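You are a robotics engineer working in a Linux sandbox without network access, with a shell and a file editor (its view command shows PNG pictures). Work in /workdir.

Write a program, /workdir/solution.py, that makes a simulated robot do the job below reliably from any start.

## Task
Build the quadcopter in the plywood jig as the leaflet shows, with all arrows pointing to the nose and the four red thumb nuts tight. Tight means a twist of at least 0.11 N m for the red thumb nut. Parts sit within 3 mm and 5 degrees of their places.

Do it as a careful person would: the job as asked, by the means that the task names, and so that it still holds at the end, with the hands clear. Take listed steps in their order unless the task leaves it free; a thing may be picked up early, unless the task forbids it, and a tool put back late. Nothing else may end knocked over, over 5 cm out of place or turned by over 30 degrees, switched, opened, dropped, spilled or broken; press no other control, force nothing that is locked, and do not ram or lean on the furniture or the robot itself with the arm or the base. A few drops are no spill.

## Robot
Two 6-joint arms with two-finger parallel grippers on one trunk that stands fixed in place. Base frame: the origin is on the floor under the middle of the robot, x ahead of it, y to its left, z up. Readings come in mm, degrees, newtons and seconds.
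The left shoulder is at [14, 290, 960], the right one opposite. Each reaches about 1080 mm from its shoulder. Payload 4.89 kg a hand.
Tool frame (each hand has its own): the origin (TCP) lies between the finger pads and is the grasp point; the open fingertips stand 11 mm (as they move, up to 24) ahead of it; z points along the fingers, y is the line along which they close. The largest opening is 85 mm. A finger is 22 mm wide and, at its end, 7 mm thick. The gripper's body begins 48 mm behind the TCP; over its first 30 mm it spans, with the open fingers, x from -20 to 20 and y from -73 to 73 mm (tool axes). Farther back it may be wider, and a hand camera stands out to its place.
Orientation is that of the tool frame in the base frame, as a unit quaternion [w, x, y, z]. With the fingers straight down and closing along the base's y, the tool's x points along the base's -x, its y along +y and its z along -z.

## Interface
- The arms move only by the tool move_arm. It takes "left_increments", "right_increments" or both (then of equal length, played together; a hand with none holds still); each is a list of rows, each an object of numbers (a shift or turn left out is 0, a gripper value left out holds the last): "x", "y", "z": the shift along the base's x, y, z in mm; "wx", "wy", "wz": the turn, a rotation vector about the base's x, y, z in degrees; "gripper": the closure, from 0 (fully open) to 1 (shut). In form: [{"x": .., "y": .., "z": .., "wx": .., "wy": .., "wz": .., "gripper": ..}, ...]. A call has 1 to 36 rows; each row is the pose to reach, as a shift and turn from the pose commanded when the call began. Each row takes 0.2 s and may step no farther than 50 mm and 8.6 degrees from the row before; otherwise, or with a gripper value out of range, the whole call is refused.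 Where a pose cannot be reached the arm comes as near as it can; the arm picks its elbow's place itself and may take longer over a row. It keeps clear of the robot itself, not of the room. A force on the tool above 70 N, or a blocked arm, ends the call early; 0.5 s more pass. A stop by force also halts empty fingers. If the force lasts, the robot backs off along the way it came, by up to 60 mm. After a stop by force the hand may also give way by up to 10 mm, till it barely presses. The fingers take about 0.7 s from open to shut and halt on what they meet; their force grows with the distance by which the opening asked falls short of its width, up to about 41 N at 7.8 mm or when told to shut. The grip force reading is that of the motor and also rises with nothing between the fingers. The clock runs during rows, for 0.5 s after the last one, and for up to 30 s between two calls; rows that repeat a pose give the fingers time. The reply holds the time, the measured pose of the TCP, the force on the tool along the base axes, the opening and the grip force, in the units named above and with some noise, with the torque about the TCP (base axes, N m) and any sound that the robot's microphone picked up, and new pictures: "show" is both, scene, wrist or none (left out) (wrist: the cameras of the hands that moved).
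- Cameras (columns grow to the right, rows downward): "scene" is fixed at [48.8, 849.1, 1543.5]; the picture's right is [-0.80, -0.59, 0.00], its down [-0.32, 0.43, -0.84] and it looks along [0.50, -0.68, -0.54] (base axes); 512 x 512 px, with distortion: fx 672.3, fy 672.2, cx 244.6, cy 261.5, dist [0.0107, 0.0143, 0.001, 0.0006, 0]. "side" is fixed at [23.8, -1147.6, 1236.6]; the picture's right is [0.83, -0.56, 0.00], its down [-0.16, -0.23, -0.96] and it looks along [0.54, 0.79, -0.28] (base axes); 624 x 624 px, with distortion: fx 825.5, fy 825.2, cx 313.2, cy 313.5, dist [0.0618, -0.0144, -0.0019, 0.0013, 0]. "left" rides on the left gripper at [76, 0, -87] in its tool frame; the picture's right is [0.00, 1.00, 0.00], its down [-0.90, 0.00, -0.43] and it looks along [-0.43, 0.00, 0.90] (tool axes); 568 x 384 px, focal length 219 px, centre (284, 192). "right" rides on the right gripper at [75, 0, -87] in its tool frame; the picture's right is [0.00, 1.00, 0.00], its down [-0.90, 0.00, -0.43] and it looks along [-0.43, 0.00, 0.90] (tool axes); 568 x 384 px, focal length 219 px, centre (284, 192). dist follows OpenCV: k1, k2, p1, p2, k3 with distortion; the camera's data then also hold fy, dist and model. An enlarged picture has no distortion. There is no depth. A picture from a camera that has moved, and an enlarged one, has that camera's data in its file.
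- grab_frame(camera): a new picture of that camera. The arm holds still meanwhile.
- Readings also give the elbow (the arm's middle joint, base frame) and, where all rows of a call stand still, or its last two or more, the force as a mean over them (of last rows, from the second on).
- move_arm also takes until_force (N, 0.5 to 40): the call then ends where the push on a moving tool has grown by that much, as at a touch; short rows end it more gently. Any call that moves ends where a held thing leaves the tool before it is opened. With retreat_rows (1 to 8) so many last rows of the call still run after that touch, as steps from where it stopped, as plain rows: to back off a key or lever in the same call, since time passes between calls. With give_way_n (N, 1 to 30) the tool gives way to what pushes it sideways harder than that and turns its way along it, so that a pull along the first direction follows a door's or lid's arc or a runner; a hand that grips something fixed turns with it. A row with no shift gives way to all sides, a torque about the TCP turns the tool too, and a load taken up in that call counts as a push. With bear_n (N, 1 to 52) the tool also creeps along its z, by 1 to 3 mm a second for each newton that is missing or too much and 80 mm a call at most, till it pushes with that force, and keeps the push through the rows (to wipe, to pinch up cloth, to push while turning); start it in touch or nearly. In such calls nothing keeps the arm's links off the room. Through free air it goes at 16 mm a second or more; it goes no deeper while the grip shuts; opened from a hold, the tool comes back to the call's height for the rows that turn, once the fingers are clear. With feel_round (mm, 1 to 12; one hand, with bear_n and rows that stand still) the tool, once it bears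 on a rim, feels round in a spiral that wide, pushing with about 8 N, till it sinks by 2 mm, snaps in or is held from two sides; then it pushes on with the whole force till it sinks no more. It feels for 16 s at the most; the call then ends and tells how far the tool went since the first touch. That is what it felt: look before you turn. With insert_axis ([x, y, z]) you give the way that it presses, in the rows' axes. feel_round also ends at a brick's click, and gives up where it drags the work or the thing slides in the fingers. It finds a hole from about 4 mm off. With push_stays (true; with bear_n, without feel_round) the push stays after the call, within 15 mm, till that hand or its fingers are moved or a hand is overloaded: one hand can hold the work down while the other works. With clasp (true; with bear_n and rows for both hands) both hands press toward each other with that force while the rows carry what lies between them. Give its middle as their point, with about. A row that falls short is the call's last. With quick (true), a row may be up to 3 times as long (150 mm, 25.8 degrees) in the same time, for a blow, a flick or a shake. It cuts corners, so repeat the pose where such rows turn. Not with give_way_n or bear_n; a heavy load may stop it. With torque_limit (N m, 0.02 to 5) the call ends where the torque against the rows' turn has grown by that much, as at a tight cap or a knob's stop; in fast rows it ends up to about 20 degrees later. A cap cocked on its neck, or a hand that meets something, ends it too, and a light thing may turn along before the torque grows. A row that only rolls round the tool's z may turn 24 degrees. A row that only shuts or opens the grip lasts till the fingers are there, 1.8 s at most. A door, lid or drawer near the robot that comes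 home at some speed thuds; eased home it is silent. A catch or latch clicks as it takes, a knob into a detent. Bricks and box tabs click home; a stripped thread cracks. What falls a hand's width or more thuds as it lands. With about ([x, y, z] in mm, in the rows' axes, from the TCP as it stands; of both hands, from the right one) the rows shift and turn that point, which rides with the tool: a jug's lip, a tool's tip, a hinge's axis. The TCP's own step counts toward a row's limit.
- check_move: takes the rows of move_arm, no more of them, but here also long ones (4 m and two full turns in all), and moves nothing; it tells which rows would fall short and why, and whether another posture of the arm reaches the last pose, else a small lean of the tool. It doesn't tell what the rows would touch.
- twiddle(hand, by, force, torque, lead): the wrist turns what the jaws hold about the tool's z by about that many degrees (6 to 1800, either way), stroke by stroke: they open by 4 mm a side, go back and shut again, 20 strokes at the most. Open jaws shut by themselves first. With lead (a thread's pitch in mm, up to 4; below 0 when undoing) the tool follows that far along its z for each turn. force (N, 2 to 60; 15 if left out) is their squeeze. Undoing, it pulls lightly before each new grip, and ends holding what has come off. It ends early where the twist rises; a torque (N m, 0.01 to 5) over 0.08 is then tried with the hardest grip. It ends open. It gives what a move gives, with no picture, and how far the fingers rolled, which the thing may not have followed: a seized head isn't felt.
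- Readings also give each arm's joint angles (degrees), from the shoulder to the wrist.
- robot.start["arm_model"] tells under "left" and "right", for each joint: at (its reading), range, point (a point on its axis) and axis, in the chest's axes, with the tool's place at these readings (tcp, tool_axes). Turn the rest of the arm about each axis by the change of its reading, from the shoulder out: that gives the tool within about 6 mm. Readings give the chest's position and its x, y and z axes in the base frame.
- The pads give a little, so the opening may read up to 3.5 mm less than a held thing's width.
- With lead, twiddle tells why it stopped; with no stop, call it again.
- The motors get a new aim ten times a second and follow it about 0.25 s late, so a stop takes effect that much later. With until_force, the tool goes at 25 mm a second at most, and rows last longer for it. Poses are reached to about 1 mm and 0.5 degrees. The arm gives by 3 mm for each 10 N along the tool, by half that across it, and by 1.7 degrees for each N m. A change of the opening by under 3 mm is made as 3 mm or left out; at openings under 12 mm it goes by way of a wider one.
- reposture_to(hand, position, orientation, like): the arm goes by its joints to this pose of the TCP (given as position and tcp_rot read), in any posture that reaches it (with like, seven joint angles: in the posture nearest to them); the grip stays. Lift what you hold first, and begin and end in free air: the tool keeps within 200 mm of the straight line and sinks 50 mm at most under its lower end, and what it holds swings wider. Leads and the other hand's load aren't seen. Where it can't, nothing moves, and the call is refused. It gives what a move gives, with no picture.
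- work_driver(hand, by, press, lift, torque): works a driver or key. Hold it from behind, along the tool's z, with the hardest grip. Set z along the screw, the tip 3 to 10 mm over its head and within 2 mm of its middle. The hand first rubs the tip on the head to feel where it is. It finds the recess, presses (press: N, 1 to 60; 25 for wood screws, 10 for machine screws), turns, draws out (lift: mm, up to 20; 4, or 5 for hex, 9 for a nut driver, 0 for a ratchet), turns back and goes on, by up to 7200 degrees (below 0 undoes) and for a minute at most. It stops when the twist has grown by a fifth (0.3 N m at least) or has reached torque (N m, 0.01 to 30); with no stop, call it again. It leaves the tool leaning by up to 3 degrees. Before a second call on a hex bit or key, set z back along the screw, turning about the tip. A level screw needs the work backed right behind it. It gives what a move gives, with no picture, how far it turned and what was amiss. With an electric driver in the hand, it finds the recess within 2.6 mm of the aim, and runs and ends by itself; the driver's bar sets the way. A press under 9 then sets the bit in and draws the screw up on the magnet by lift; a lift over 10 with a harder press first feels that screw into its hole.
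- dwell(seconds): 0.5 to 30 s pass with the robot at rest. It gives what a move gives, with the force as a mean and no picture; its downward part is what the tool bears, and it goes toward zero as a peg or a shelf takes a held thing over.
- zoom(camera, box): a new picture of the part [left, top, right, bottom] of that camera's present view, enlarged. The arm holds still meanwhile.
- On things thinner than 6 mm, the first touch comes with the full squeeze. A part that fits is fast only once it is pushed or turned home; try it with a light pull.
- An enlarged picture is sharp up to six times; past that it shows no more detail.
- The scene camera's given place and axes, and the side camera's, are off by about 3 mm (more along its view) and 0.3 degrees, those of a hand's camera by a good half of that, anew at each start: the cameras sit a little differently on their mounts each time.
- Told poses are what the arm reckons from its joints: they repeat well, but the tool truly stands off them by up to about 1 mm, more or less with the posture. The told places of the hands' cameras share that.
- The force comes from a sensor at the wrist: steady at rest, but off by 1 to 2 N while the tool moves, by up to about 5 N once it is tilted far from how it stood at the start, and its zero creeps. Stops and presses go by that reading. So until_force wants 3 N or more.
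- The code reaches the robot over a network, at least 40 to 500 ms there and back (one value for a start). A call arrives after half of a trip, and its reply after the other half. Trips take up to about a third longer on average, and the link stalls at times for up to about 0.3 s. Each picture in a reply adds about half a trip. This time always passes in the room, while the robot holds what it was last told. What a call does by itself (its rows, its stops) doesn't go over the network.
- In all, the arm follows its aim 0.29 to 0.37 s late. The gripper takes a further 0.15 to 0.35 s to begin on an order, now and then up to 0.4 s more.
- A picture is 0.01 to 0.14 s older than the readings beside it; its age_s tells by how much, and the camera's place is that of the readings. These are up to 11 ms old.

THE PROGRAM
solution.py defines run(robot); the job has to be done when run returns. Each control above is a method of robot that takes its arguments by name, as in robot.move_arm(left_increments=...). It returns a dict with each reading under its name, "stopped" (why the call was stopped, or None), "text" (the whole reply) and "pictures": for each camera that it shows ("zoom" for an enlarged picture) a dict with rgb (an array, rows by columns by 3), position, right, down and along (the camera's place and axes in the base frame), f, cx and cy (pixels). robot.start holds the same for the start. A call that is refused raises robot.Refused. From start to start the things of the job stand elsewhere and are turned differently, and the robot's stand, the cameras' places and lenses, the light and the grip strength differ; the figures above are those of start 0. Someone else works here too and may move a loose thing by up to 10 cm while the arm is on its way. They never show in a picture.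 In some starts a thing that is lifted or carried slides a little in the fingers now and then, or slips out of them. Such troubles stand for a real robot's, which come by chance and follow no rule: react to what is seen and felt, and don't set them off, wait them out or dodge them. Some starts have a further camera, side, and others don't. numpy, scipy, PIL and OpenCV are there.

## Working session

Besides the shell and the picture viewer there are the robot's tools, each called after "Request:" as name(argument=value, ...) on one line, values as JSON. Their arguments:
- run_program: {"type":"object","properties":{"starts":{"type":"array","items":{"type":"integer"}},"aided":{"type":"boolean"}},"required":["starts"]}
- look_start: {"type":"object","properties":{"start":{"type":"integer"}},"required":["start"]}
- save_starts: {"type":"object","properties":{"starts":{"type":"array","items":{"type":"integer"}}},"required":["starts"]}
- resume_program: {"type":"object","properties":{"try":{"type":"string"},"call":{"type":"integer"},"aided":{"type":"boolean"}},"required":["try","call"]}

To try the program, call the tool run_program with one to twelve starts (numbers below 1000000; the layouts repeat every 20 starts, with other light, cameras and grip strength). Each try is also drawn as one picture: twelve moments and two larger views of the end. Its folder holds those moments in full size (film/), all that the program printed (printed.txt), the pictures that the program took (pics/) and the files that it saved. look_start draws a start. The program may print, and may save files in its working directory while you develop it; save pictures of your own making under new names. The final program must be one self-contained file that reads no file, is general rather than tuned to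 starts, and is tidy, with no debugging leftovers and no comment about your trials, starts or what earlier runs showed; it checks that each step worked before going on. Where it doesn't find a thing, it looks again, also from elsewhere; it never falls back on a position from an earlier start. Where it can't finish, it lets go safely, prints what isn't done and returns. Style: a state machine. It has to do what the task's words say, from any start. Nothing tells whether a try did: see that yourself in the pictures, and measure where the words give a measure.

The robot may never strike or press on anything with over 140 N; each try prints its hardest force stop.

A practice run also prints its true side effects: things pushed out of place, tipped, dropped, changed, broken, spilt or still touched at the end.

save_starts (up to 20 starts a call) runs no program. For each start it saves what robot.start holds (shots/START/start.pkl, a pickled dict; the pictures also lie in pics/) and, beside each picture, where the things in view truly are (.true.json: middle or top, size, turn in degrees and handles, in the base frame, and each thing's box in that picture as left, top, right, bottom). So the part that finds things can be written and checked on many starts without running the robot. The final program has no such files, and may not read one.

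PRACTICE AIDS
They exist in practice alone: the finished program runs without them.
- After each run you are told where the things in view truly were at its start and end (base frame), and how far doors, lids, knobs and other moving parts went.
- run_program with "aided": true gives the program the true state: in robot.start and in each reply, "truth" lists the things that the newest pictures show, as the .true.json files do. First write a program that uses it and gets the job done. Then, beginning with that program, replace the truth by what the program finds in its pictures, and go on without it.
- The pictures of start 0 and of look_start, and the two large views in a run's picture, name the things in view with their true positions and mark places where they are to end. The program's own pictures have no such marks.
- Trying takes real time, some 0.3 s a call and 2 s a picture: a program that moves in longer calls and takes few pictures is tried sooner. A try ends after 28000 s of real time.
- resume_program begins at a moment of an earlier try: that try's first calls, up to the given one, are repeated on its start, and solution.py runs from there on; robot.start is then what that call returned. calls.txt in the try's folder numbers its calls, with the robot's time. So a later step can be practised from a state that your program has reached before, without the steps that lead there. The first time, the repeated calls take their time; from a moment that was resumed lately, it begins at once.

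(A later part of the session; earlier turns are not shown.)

```bash
cd /workdir && ls && ls src dev runs && wc -l src/*.py && cat dev/mk.sh && cat dev/footer.py
```

```text
dev
pics
runs
shots
solution.py
src
start0
truth_list.py
v
dev:
cal1.npy
cal2.pkl
cal8.pkl
colours.pkl
core.py
dbg.sh
det.pkl
e1.py
e2.py
e3.py
e4.py
footer.py
geo.py
gripX.pkl
jigs.pkl
lg.py
mk.sh
mont.py
mounts.pkl
pieces.py
poses.pkl
t1.py
t10.py
t11.py
t12.py
t13.py
t14.py
t15.py
t16.py
t17.py
t18.py
t19.py
t2.py
t20.py
t21.py
t22.py
t23.py
t24.py
t25.py
t26.py
t27.py
t28.py
t29.py
t3.py
t30.py
t31.py
t32.py
t4.py
t5.py
t6.py
t7.py
t8.py
t9.py
xlib.py

runs:
002_start1
003_start1
004_start7
005_start7
006_start1
007_start2
008_start0
008_start1
008_start16
008_start17
008_start2
008_start3
008_start4
008_start5
008_start6
008_start8
009_start10
009_start11
009_start12
009_start13
009_start14
009_start15
009_start18
009_start19
009_start7
009_start9
010_start0
011_start0
012_start1
013_start1
014_start0
015_start0

src:
10_geometry.py
20_shapes.py
30_models.py
40_vision.py
45_finding.py
50_room.py
55_planning.py
60_bench.py
70_hand.py
80_builder.py
   84 src/10_geometry.py
  109 src/20_shapes.py
  198 src/30_models.py
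  138 src/40_vision.py
  160 src/45_finding.py
  131 src/50_room.py
   93 src/55_planning.py
  150 src/60_bench.py
  103 src/70_hand.py
  311 src/80_builder.py
 1477 total
#!/bin/bash
# usage: mk.sh [stop] [resume-log resume-call]   |   mk.sh final
cd /workdir
python - "$@" <<'P'
import sys,glob
src="\n\n\n".join(open(f).read().strip("\n") for f in sorted(glob.glob('src/*.py')))+"\n"
a=sys.argv[1:]
if a[:1]!=['final']:
    src+=f"\n_STOP={a[0] if a else 99}\n_RESUME={(a[1],int(a[2])) if len(a)>2 else None}\n"
    src+="_STATE_NAMES='find_jig survey search_again search_nearby choose approach grasp lift align insert feel_for_pins tighten release put_down check finish recover let_go inspect'\n"+open('dev/footer.py').read()
compile(src,'solution.py','exec'); open('solution.py','w').write(src); print(len(src.split('\n')),'lines')
P

# ================= development only =================
import pickle as _pk, sys as _sys, time as _time, traceback as _tb
np.set_printoptions(precision=2, suppress=True, linewidth=200)
_LOG = dict(views=[], fits=[], truth=[], states=[])
_CUR = dict(b=None, t=0, n=0, state='')
_F = []
def _p(*a):
    if not _F: _F.append(open('debug.txt', 'w'))
    print(f"[{_CUR['n']:3d} {_CUR['t']:4.0f}]", *a, file=_F[0], flush=True)
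class _Robot:
    def __init__(s, r): s._r = r; s.start = r.start; s.Refused = r.Refused
    def __getattr__(s, name):
        f = getattr(s._r, name)
        def call(**kw):
            rep = f(**kw); _CUR['n'] += 1; _CUR['t'] = rep.get('t', _CUR['t'])
            if 'truth' in rep: _LOG['truth'].append((_CUR['n'], rep['truth']))
            h = _CUR['b'].hand.side; opts = {k: v for k, v in kw.items() if 'increments' not in k}
            txt = rep['text']
            if name == 'twiddle' or (name == 'move_arm' and (opts or rep['stopped'])) or name == 'dwell':
                _p('   ', name, opts, 'pos', rep[h + '_position'], 'F', rep[h + '_force'], 'T', rep[h + '_ft_torque'], 'w', rep[h + '_width'], '|', (rep['stopped'] or '')[:(18 if 'as was asked' in (rep['stopped'] or '') else 300)], len(kw.get(h + '_increments', [])))
            extra = {k: v for k, v in rep.items() if not k.startswith(('left', 'right', 'chest')) and k not in ('t', 'stopped', 'text', 'pictures', 'truth')}
            lines = [l for l in txt.split('\n') if not l.startswith(('t:', 'left_', 'right_', 'chest', 'left joints', 'right joints')) and l != rep['stopped']]
            if name != 'zoom' and lines: _p('      text', ' / '.join(lines)[:400])
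            return rep
        return call
_view = Hand.view
def _hview(self, box):
    v = _view(self, box); v.n = len(_LOG['views'])
    _LOG['views'].append(dict(jpg=cv2.imencode('.png', v.rgb)[1], camera=v.camera, tool=v.tool, focal=v.focal, centre=v.centre, fingers=v.fingers, call=_CUR['n'], state=_CUR['state'], side=self.side))
    return v
Hand.view = _hview
_fit = fit_pieces
def fit_pieces(pieces, pose, spread, reaches, *a, **k):
    f = _fit(pieces, pose, spread, reaches, *a, **k)
    fr = _sys._getframe(1); names = []
    while fr and len(names) < 5: names.append(fr.f_code.co_name); fr = fr.f_back
    if not {'detect', 'camera_mount', 'measure_leaflet'} & set(names):
        who = next(n for n in names if n not in ('fit_edges', '<genexpr>', '<listcomp>'))
        ns = sorted({getattr(v, 'n', -1) for v, _, _ in pieces})
        d = difference(f.pose, pose); R = pieces[0][0].tool[:3, :3] if who == 'measure_held' else np.eye(3)
        _p(f"    fit#{len(_LOG['fits'])} {who} v{ns} sup {f.support:.2f} n {f.count} d", np.r_[d[:3] @ R, d[3:] @ R], 'at', place(f.pose))
        _LOG['fits'].append(dict(who=who, pieces=[(getattr(v, 'n', -1), tuple(e), b) for v, e, b in pieces], start=pose, pose=f.pose, spread=spread, reaches=reaches, kw=k, kind=getattr(_CUR['b'].part, 'kind', None)))
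    return f
_short = Builder.short
def _sh(self):
    _p('    SHORT', self.part.kind, difference(self.hand.pose @ self.held, self.goal()), 'rise', round(self.seat.rise, 1)); return _short(self)
Builder.short = _sh
_STATES = [n for n in _STATE_NAMES.split() if hasattr(Builder, n)]
def _wrap(name):
    f = getattr(Builder, name)
    def g(self):
        _CUR['state'] = name
        if name == 'choose':
            b = self.bench
            _LOG['states'].append(dict(call=_CUR['n'], jig=b.jig, plate=b.plate, leaflet=b.leaflet, trays=b.trays, loose=[(p.kind, p.pose, p.score) for p in b.loose],
                 fitted=[[i for i, q in enumerate(sum(STEPS, [])) if q is s][0] for s in b.fitted], mounts={h: v.mount for h, v in self.hands.items()}, side=self.hand.side, parked=set(self.parked)))
            if len(b.fitted) >= _STOP: return self.finish
        elif name == 'approach':
            q = self.plan; _p('==', self.part.kind, 'to', place(self.seat.pose) if self.seat else 'spot', q.side, 'tilt', q.grasp.tilt, 'open', q.grasp.opening, f'cost {q.cost:.1f} score {self.part.score:.2f}', self.bench.local(self.part.middle).round())
        else: _p(name)
        r = f(self)
        if name == 'grasp': _p('    width', self.hand.opening, self.hand.force)
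        return r
    g.__name__ = name
    setattr(Builder, name, g)
for _n in _STATES: _wrap(_n)
def run(robot):
    b = _CUR['b'] = Builder(_Robot(robot)); t0 = _time.time()
    try:
        if _RESUME:
            st = [s for s in _pk.load(open(_RESUME[0], 'rb'))['states'] if s['call'] == _RESUME[1]][-1]
            B = b.bench = Bench(st['jig']); B.plate, B.leaflet, B.trays = st['plate'], st['leaflet'], st['trays']
            B.loose = [Part(*x) for x in st['loose']]; B.fitted = [sum(STEPS, [])[i] for i in st['fitted']]
            for h in b.hands: b.hands[h].mount = st['mounts'][h]
            b.hand = b.hands[st['side']]; b.parked = st['parked']; b.find_jig = b.choose; _CUR['n'] = _RESUME[1]
        b.run()
    except Exception: print(_tb.format_exc()[-600:]); _p(_tb.format_exc())
    _pk.dump(_LOG, open('log.pkl', 'wb'))
    _p('END fitted', len(b.bench.fitted) if b.bench else None, 'real', round(_time.time() - t0), 'cpu', round(_time.process_time()))
```

```bash
cd /workdir && cat src/00*.py src/10_geometry.py src/20_shapes.py src/30_models.py
```

```text
"""Build the quadcopter in its jig.

Lengths are in mm and angles in degrees.  A pose is a 4x4 matrix.  Each part has its own
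frame: origin on its underside, x toward the nose (for an arm: toward the motor), z up.
"""
import functools
import itertools
from collections import Counter, namedtuple

import cv2
import numpy as np
from scipy.spatial.transform import Rotation

# ---------------------------------------------------------------- poses

UP = np.array([0.0, 0.0, 1.0])


def shift(x=0.0, y=0.0, z=0.0):
    pose = np.eye(4)
    pose[:3, 3] = x, y, z
    return pose


def turn(x=0.0, y=0.0, z=0.0):
    """The pose that turns by the rotation vector (x, y, z)."""
    pose = np.eye(4)
    pose[:3, :3] = Rotation.from_rotvec([x, y, z], degrees=True).as_matrix()
    return pose


def level_pose(x, y, z, yaw):
    return shift(x, y, z) @ turn(z=yaw)


def inverse(pose):
    return np.linalg.inv(pose)


def apply(pose, points):
    return np.asarray(points, float) @ pose[:3, :3].T + pose[:3, 3]


def place(pose):
    return pose[:3, 3]


def rotation_vector(pose):
    return Rotation.from_matrix(pose[:3, :3]).as_rotvec(degrees=True)


def nudged(pose, step):
    """The pose shifted by step[:3] and turned about its own origin by step[3:]."""
    result = turn(*step[3:]) @ pose
    result[:3, 3] = place(pose) + step[:3]
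    return result


def difference(pose, origin):
    """The step for which nudged(origin, step) is pose."""
    return np.r_[place(pose) - place(origin), rotation_vector(pose @ inverse(origin))]


def heading(pose):
    return np.degrees(np.arctan2(pose[1, 0], pose[0, 0]))


def lean(pose):
    """The angle between the pose's z and the vertical."""
    return np.degrees(np.arccos(np.clip(pose[2, 2], -1, 1)))


def wrap(angle):
    return (angle + 180) % 360 - 180


def unit(vectors):
    vectors = np.asarray(vectors, float)
    return vectors / np.maximum(np.linalg.norm(vectors, axis=-1, keepdims=True), 1e-9)


def norm(vector):
    return float(np.linalg.norm(vector))

# ---------------------------------------------------------------- shapes

COLOUR = {name: np.array(rgb, float) for name, rgb in {
    "black": (25, 26, 30), "grey": (95, 95, 102), "white": (200, 200, 200),
    "ground": (140, 140, 110), "wood": (165, 130, 85), "orange": (205, 95, 30),
    "blue": (35, 80, 165), "yellow": (200, 165, 30), "gold": (175, 130, 35),
    "purple": (75, 35, 115), "green": (25, 100, 45), "red": (165, 25, 25),
    "bench": (120, 150, 130), "paper": (190, 160, 170)}.items()}

Edges = namedtuple("Edges", "points tangents walls contrast")


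def arc(x, y, radius, start=0, end=360):
    angles = np.radians(np.linspace(start, end, max(4, int(abs(end - start) / 12))))
    return [(x + radius * np.cos(a), y + radius * np.sin(a)) for a in angles]


def rectangle(x0, x1, y0, y1):
    return [(x1, y0), (x1, y1), (x0, y1), (x0, y0), (x1, y0)]


def rounded(x, y, radius):
    """A rectangle about the origin with half sides x and y and round corners."""
    a, b = x - radius, y - radius
    return mirrored(arc(a, b, radius, 0, 90) + arc(-a, b, radius, 90, 180))


def arrow(tail, neck, tip, shaft, head):
    return mirrored([(tip, 0), (neck, head), (neck, shaft), (tail, shaft)])


def mirrored(left_half):
    """A closed outline from its left half, which runs from the nose to the tail."""
    return left_half + [(x, -y) for x, y in reversed(left_half)] + left_half[:1]


def corners(x, y):
    return [(x, y), (-x, y), (-x, -y), (x, -y)]


def outline(path, z, inner, outer, wall=0.0, step=1.5):
    """Edge samples along a path at height z with the colour `inner` to its left.

    `wall` is how far the inner colour runs down the side, for silhouettes.  With the same
    colour on both sides, any step in colour counts.
    """
    path = np.array(path, float)
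    legs = np.diff(path, axis=0)
    lengths = np.linalg.norm(legs, axis=1)
    path, legs, lengths = path[:-1][lengths > 1e-6], legs[lengths > 1e-6], lengths[lengths > 1e-6]
    ends = np.cumsum(lengths)
    count = max(int(round(ends[-1] / step)), 2 if len(legs) == 1 else 12)
    along = (np.arange(count) + 0.5) * ends[-1] / count
    leg = np.searchsorted(ends, along)
    tangents = unit(legs[leg])
    points = path[leg] + tangents * (along - ends[leg] + lengths[leg])[:, None]
    return Edges(np.c_[points, np.full(count, z)], np.c_[tangents, np.zeros(count)],
                 np.full(count, float(wall)), np.tile(unit(COLOUR[inner] - COLOUR[outer]), (count, 1)))


def hole(x, y, radius, z, around, within, wall=0.0):
    return outline(arc(x, y, radius, 360, 0), z, around, within, wall, step=1.0)


def flanks(left_path, z, inner, outer, wall=0.0):
    """An open outline on the left side, running tailward, and its mirror image."""
    right_path = [(x, -y) for x, y in reversed(left_path)]
    return joined([outline(path, z, inner, outer, wall) for path in (left_path, right_path)])


def moved(edges, pose):
    return edges._replace(points=apply(pose, edges.points), tangents=edges.tangents @ pose[:3, :3].T)


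def joined(pieces):
    return Edges(*(np.concatenate(column) for column in zip(*pieces)))


def spots(xs, ys, z):
    """A grid of points at height z, mirrored to both sides."""
    return np.array([(x, side * y, z) for x in xs for y in ys for side in (1, -1)], float)


def ring_spots(x, radius, z):
    return np.array([(a, b, z) for a, b in arc(x, 0, radius)[::3]])


def block(x0, x1, y0, y1, z0, z1):
    return [[x0, y0, z0], [x1, y1, z1]]


def column(x, y, radius, z0, z1):
    return block(x - radius, x + radius, y - radius, y + radius, z0, z1)


def hidden(eye, points, bodies):
    """Which points a body hides from the eye.  A body is (pose, blocks)."""
    result = np.zeros(len(points), bool)
    for pose, blocks in bodies:
        local = inverse(pose)
        start = apply(local, eye)
        rays = apply(local, points) - start
        rays[np.abs(rays) < 1e-9] = 1e-9
        crossings = (np.asarray(blocks)[:, :, None, :] - start) / rays
        enter, leave = crossings.min(1).max(2), crossings.max(1).min(2)
        short_of_point = 1 - 0.5 / np.linalg.norm(rays, axis=1)
        result |= ((enter < leave) & (enter < short_of_point) & (leave > 0)).any(0)
    return result

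# ---------------------------------------------------------------- the gripper

WIDE_OPEN, FINGER_WIDTH = 85.0, 22.0
FINGERS_DOWN = turn(y=180)
# The camera, the box opposite it and the wrist, in the tool frame.
HAND_BLOCKS = [block(38, 98, -14, 14, -125, -80), block(-57, -38, -23, 23, -140, -77), block(-62, 62, -62, 62, -305, -185)]


def fingertip_lead(opening):
    """How far the fingertips stand ahead of the TCP."""
    return np.sqrt(57.5 ** 2 - (opening / 2 - 5.5) ** 2) - 33.1


def gripper_blocks(opening, margin=0.0):
    """The palm, the fingers and their linkage in the tool frame."""
    tip, inner = fingertip_lead(opening), opening / 2
    blocks = [block(-38, 38, -38, 38, -190, -75), block(-20, 20, -20, 20, -75, -48)]
    for x, near, far, z0, z1 in ((11, inner, inner + 7.5, tip - 38, tip),
                                 (9, inner + 6, inner + 14, tip - 38, tip - 17),
                                 (13.5, inner + 1, inner + 27, tip - 55, tip - 36),
                                 (20, min(inner, 14), max(inner + 31, 62), -90, tip - 46)):
        blocks += [block(-x, x, near, far, z0, z1), block(-x, x, -far, -near, z0, z1)]
    return np.array(blocks, float) + np.array([[-margin], [margin]])


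def open_gripper_edges():
    """Straight edges of the open pads and of the palm, as the hand's camera sees them."""
    dark_on_left = [((-10.39, -42.44, -24.77), (-11.11, -42.79, 4.53)), ((-6.18, -42.82, 11.96), (5.15, -42.68, 11.63)),
                    ((9.53, -43.66, 10.26), (9.10, -50.05, 10.92)), ((11.14, -44.10, 5.29), (11.15, -44.10, -24.85)),
                    ((10.91, -49.39, -24.60), (11.15, -49.21, 5.19)), ((10.77, -7.81, -48.20), (10.85, -14.85, -48.25)),
                    ((10.65, -0.53, -50.09), (10.66, -6.84, -48.41)), ((10.36, -15.38, -48.60), (10.05, -15.46, -50.10))]
    lines = np.array(dark_on_left)
    lines = np.concatenate([lines, lines[:, ::-1] * [1, -1, 1]])
    starts, legs = lines[:, :1], lines[:, 1:] - lines[:, :1]
    points = (starts + legs * np.linspace(0.04, 0.96, 12)[:, None]).reshape(-1, 3)
    return Edges(points, np.repeat(unit(legs[:, 0]), 12, axis=0), np.zeros(len(points)),
                 np.tile(unit([-1, -1, -1]), (len(points), 1)))


# ---------------------------------------------------------------- the jig and the parts

# edges: for measuring.  blocks: the room it takes.  looks: (colour, points) pairs for finding
# it, where "-colour" means any other colour.
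Model = namedtuple("Model", "edges blocks looks round", defaults=[False])

STUDS, POSTS, RINGS = corners(32, 32), corners(15.25, 15.25), corners(106.07, 106.07)
STUD_TOP, POST_TOP, PIN_TOP = 49.0, 32.5, 17.5
BOARD_THICKNESS, RAIL_TOP = 12.0, 8.0
PLATE_THICKNESS, BEAM_THICKNESS, DECK_THICKNESS = 2.5, 5.8, 2.0
ESC_HEIGHT, SPACER_HEIGHT, NUT_HEIGHT = 10.0, 30.0, 12.0

JIG = Model(
    joined([outline(arc(x, y, 20.85), 0, "orange" if x > 0 else "blue", "wood", step=3) for x, y in RINGS]
           + [outline(arc(x, y, 17.97), 0, "wood", "orange" if x > 0 else "blue", step=3) for x, y in RINGS]
           + [outline(arrow(90, 106.5, 121, 4, 11.6), 0, "black", "wood")]),
    [block(-128, 128, -128, 128, -BOARD_THICKNESS, 0), block(-78, 78, -17, 17, 0, RAIL_TOP),
     block(78.3, 85.3, -14, 14, 0, 14), block(-85.3, -78.3, -14, 14, 0, 14),
     block(58, 73, 18.3, 25.3, 0, 14), block(58, 73, -25.3, -18.3, 0, 14),
     block(-73, -58, 23.3, 30.3, 0, 14), block(-73, -58, -30.3, -23.3, 0, 14)],
    [("white", spots(range(-72, 73, 12), (0, 12), RAIL_TOP)), ("wood", spots(range(-45, 46, 15), (28, 40), 0)),
     ("wood", spots((-120, -95, 95), (25, 45), 0)), ("black", spots((96, 103, 109, 112), (1.5,), 0)),
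     ("-wood", spots((-140, 140), (0, 40, 80), -BOARD_THICKNESS))])


def eared_edges(left_nose, z):
    """The outline that the stud plate and the deck share, but for the nose."""
    ears = [flanks([(x + 7.9, 26)] + arc(x, 32, 7.9, 0, 180) + [(x - 7.9, 26)], z, "black", "ground", z) for x in (32, -32)]
    sides = [flanks(path, z, "black", "ground", z) for path in (
        [(77.9, 0)] + left_nose, [(21, 22.9), (-21, 22.9)], [(-43, 22.9)] + arc(-73.9, 18.9, 4, 90, 180) + [(-77.9, 0)])]
    return ears + sides


def eared_blocks(z):
    return [block(-78, 78, -23, 23, 0, z), block(24, 40, -40, 40, 0, z), block(-40, -24, -40, 40, 0, z)]


BESIDE_EARS = np.r_[spots((-70, -50, -12, 0, 12, 50, 70), (29,), 1), spots((-84, 84), (0, 12), 1)]

PLATE = Model(
    joined(eared_edges(arc(73.9, 13.9, 4, 0, 90) + [(52, 17.9), (46, 22.9), (43, 22.9)], PLATE_THICKNESS)
           + [outline(arrow(32.9, 39.4, 47.5, 2.3, 6), PLATE_THICKNESS, "white", "black", step=1)]),
    eared_blocks(PLATE_THICKNESS) + [column(x, y, 2, 0, STUD_TOP) for x, y in STUDS]
    + [column(x, y, 1.5, 0, POST_TOP) for x, y in POSTS]
    + [column(x, y, 1.5, 0, PIN_TOP) for x, y in ((62, 13), (62, -13), (-62, 10), (-62, -10))],
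    [("black", spots((-72, -50, -30, -5, 5, 25, 56, 72), (3, 13), 2)), ("black", spots((-32, 32), (26, 36), 2)),
     ("white", spots((36, 40, 42), (0.5,), 2.5)), ("-black", BESIDE_EARS)])

DECK = Model(
    joined(eared_edges(arc(73.9, 18.9, 4, 0, 90) + [(43, 22.9)], DECK_THICKNESS)
           + [hole(x, y, 2.3, DECK_THICKNESS, "black", "ground", DECK_THICKNESS) for x, y in STUDS]
           + [outline(rectangle(-54.8, 54.8, -17.8, 17.8), 4.6, "grey", "black", step=3)]),
    eared_blocks(DECK_THICKNESS) + [block(-55, 55, -18, 18, 0, 5)],
    [("black", spots((-73, -61, 61, 73), (4, 16), 2)), ("black", spots((-32, 32), (25, 37), 2)),
     ("grey", spots(range(-48, 49, 16), (3, 13), 5)), ("-black", BESIDE_EARS)])


def motor_arm(colour):
    """An arm's origin is where the middle of the quadcopter will be."""
    top = BEAM_THICKNESS
    sides = [flanks(path, top, "black", "ground", top) for path in (
        [(102, 6.55), (90.5, 6.8)], [(72, 7.1), (50, 7.5), (18, 7.3)], [(14.55, 4.5), (14.55, 0)])]
    bands = [outline(rectangle(x, x + 15.6, -7.1, 7.1), 7.5, colour, "black", 1.7) for x in (73.35, 103.4)]
    return Model(
        joined(sides + bands + [outline(rectangle(57.3, 65, -4.5, 4.5), 8.2, "yellow", "black", 2.4),
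                                outline(arc(150, 0, 15.9), 25.5, colour, "grey", step=4)]),
        [block(14.5, 135, -7.5, 7.5, 0, top), block(57, 119, -7.2, 7.2, 0, 8), column(150, 0, 16.5, -10.5, 26),
         column(150, 0, 3, 26, 40)],
        [(colour, spots((77, 85, 107, 115), (3.5,), 7.5)), (colour, ring_spots(150, 14, 25.5)),
         ("black", spots((19, 29, 37, 52), (3.5,), top)), ("yellow", spots((61,), (1,), 8.2)),
         ("-black", np.r_[spots((20, 40, 60, 96), (14,), top), spots((7,), (2,), top)])])


ESC = Model(
    joined([outline(arrow(-9, -1, 9, 2.7, 7.4), 9.6, "black", "gold", step=1)]
           + [outline(arc(x, y, 3.35), 10.4, "blue", "gold", step=1) for x, y in POSTS]
           + [hole(x, y, 1.8, 10.4, "blue", "black") for x, y in POSTS]),
    [block(-21, 21, -21, 21, 0, 10.5), block(-31, -21, -10, 10, 0, 10)],
    [("gold", np.r_[spots((-9, 0, 9), (11, 18), 10), spots((13, 18), (3, 8), 10)]),
     ("black", spots((-7, -3, 1, 4), (0.5,), 10)), ("-gold", spots((-15.25, 15.25), (15.25,), 10)),
     ("black", spots((-26,), (2, 6), 8)), ("-gold", np.r_[spots((-12, 12), (29,), 5), spots((29,), (4, 14), 5)])])

FLIGHT_CONTROLLER = Model(
    joined([outline(arrow(-4.6, 1.45, 8.7, 2.1, 5.2), 7.5, "white", "black", step=1)]
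           + [hole(x, y, 1.8, 8.3, "blue", "black") for x, y in POSTS]
           + [outline(rectangle(-11.3, 11.3, y, y + 4.5), 8.15, "white", "purple", 3.7) for y in (15, -19.5)]),
    [block(-19.5, 19.5, -19.5, 19.5, 0, 8.5)],
    [("purple", np.r_[spots((13,), (1, 7), 4.5), spots((-10, -17), (8.5,), 4.5), spots((-9, 9), (12.5,), 4.5)]),
     ("white", spots((-8, 0, 8), (17.2,), 8)), ("white", spots((-2, 1, 3), (0.3,), 7.5)),
     ("-purple", spots((-15,), (1, 2), 7.5)), ("-purple", np.r_[spots((-12, 12), (26,), 4), spots((-26, 26), (8,), 4)])])

POD = Model(
    joined([flanks([(10, 8.95), (-10, 8.95)], 24.6, "black", "yellow"),
            flanks([(11, 10)] + rounded(11, 17.5, 3.5)[:14] + [(-11, 10)], 24.4, "yellow", "ground", 24.4)]
           + [hole(0, y, 1.9, 24.5, "yellow", "black") for y in (13, -13)]),
    [block(-11, 11, -17.5, 17.5, 0, 24.5), block(11, 22, -7, 7, 8, 23)],
    [("yellow", spots((-7, -4, 4, 7), (11.5, 15), 24.5)), ("black", spots((-8, 0, 8), (2, 6), 24.5)),
     ("black", spots((15, 18), (1, 3), 20)), ("-black", spots((-17,), (1, 4), 20))])

TRANSMITTER = Model(
    joined([outline(rounded(14, 16, 3), 11.3, "green", "ground", 11.3)]
           + [hole(0, y, 1.9, 11.4, "green", "black") for y in (10, -10)]),
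    [block(-14, 14, -16, 16, 0, 11.5), block(-36, -14, -3, 3, 4, 22), block(-49, -34, -6, 6, 16, 31)],
    [("green", spots((-10, -6, 6, 10), (4, 12), 11.4)), ("black", spots((-44, -40), (0, 2), 26)),
     ("-green", np.r_[spots((-8, 8), (25,), 6), spots((23,), (3, 11), 6)])])

SPACER = Model(
    joined([hole(0, 0, 2.2, SPACER_HEIGHT, "white", "black"),
            outline(arc(0, 0, 5.8), SPACER_HEIGHT, "grey", "grey", step=1.5)]),
    [column(0, 0, 6, 0, SPACER_HEIGHT)],
    [("steel", ring_spots(0, 4.3, SPACER_HEIGHT)), ("pit", spots((0,), (0,), SPACER_HEIGHT)),
     ("-steel", ring_spots(0, 11, SPACER_HEIGHT)), ("-black", ring_spots(0, 11, SPACER_HEIGHT))], round=True)

NUT = Model(
    joined([hole(0, 0, 2.35, NUT_HEIGHT - 0.5, "red", "black"),
            outline(arc(0, 0, 7.75), NUT_HEIGHT - 0.5, "red", "ground", NUT_HEIGHT - 1, step=1)]),
    [column(0, 0, 8, 0, NUT_HEIGHT)],
    [("red", ring_spots(0, 5.2, NUT_HEIGHT)), ("-red", ring_spots(0, 15, NUT_HEIGHT / 2)),
     ("pit", spots((0,), (0,), NUT_HEIGHT))], round=True)

MODELS = {"stud plate": PLATE, "orange arm": motor_arm("orange"), "blue arm": motor_arm("blue"),
          "speed controller": ESC, "flight controller": FLIGHT_CONTROLLER, "video transmitter": TRANSMITTER,
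          "camera pod": POD, "spacer": SPACER, "battery deck": DECK, "thumb nut": NUT}
COUNTS = {kind: 1 for kind in MODELS} | {"orange arm": 2, "blue arm": 2, "spacer": 4, "thumb nut": 4}
# These may lie on a tray, a ledge or a slant: their usual height over the bench.
LONG_PARTS = {"stud plate": 13, "orange arm": 16, "blue arm": 16, "battery deck": 14}

# The leaflet leans behind the jig.  Its origin is the middle of its foot, with x down the sheet.
LEAFLET = Model(
    joined([outline([(0, -212), (0, 212)], 0, "paper", "bench", step=6),
            outline([(0, 212), (-200, 212)], 0, "paper", "bench", step=3)]),
    [block(-305, 0, -214, 214, -200, 2)], [])
# In the jig's frame: the bench, the wall behind it and the test rig to the left.
FURNITURE = [block(-350, 205, -700, 455, -60, -BOARD_THICKNESS), block(-600, -345, -700, 700, -60, 600),
             block(-345, -100, -700, -385, -60, 110)]

# ---------------------------------------------------------------- the leaflet's steps

# pose: in the stud plate's frame.  rise: how far above its seat the part meets what guides it.
Seat = namedtuple("Seat", "kind pose rise")


def seat(kind, x, y, z, guide_top, yaw=0.0):
    return Seat(kind, level_pose(x, y, z, yaw), guide_top - z)


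BEAM_TOP = PLATE_THICKNESS + BEAM_THICKNESS
DECK_LEVEL = BEAM_TOP + SPACER_HEIGHT
STEPS = [
    [seat("stud plate", 0, 0, 0, 6.0)],
    [seat("orange arm" if x > 0 else "blue arm", 0, 0, PLATE_THICKNESS, STUD_TOP, np.degrees(np.arctan2(y, x)))
     for x, y in STUDS],
    [seat("speed controller", 0, 0, BEAM_TOP, POST_TOP)],
    [seat("flight controller", 0, 0, BEAM_TOP + ESC_HEIGHT, POST_TOP)],
    [seat("video transmitter", -62, 0, PLATE_THICKNESS, PIN_TOP), seat("camera pod", 62, 0, PLATE_THICKNESS, PIN_TOP)],
    [seat("spacer", x, y, BEAM_TOP, STUD_TOP) for x, y in STUDS],
    [seat("battery deck", 0, 0, DECK_LEVEL, STUD_TOP)],
    [seat("thumb nut", x, y, DECK_LEVEL + DECK_THICKNESS, STUD_TOP) for x, y in STUDS]]
cat: 'src/00*.py': No such file or directory
```

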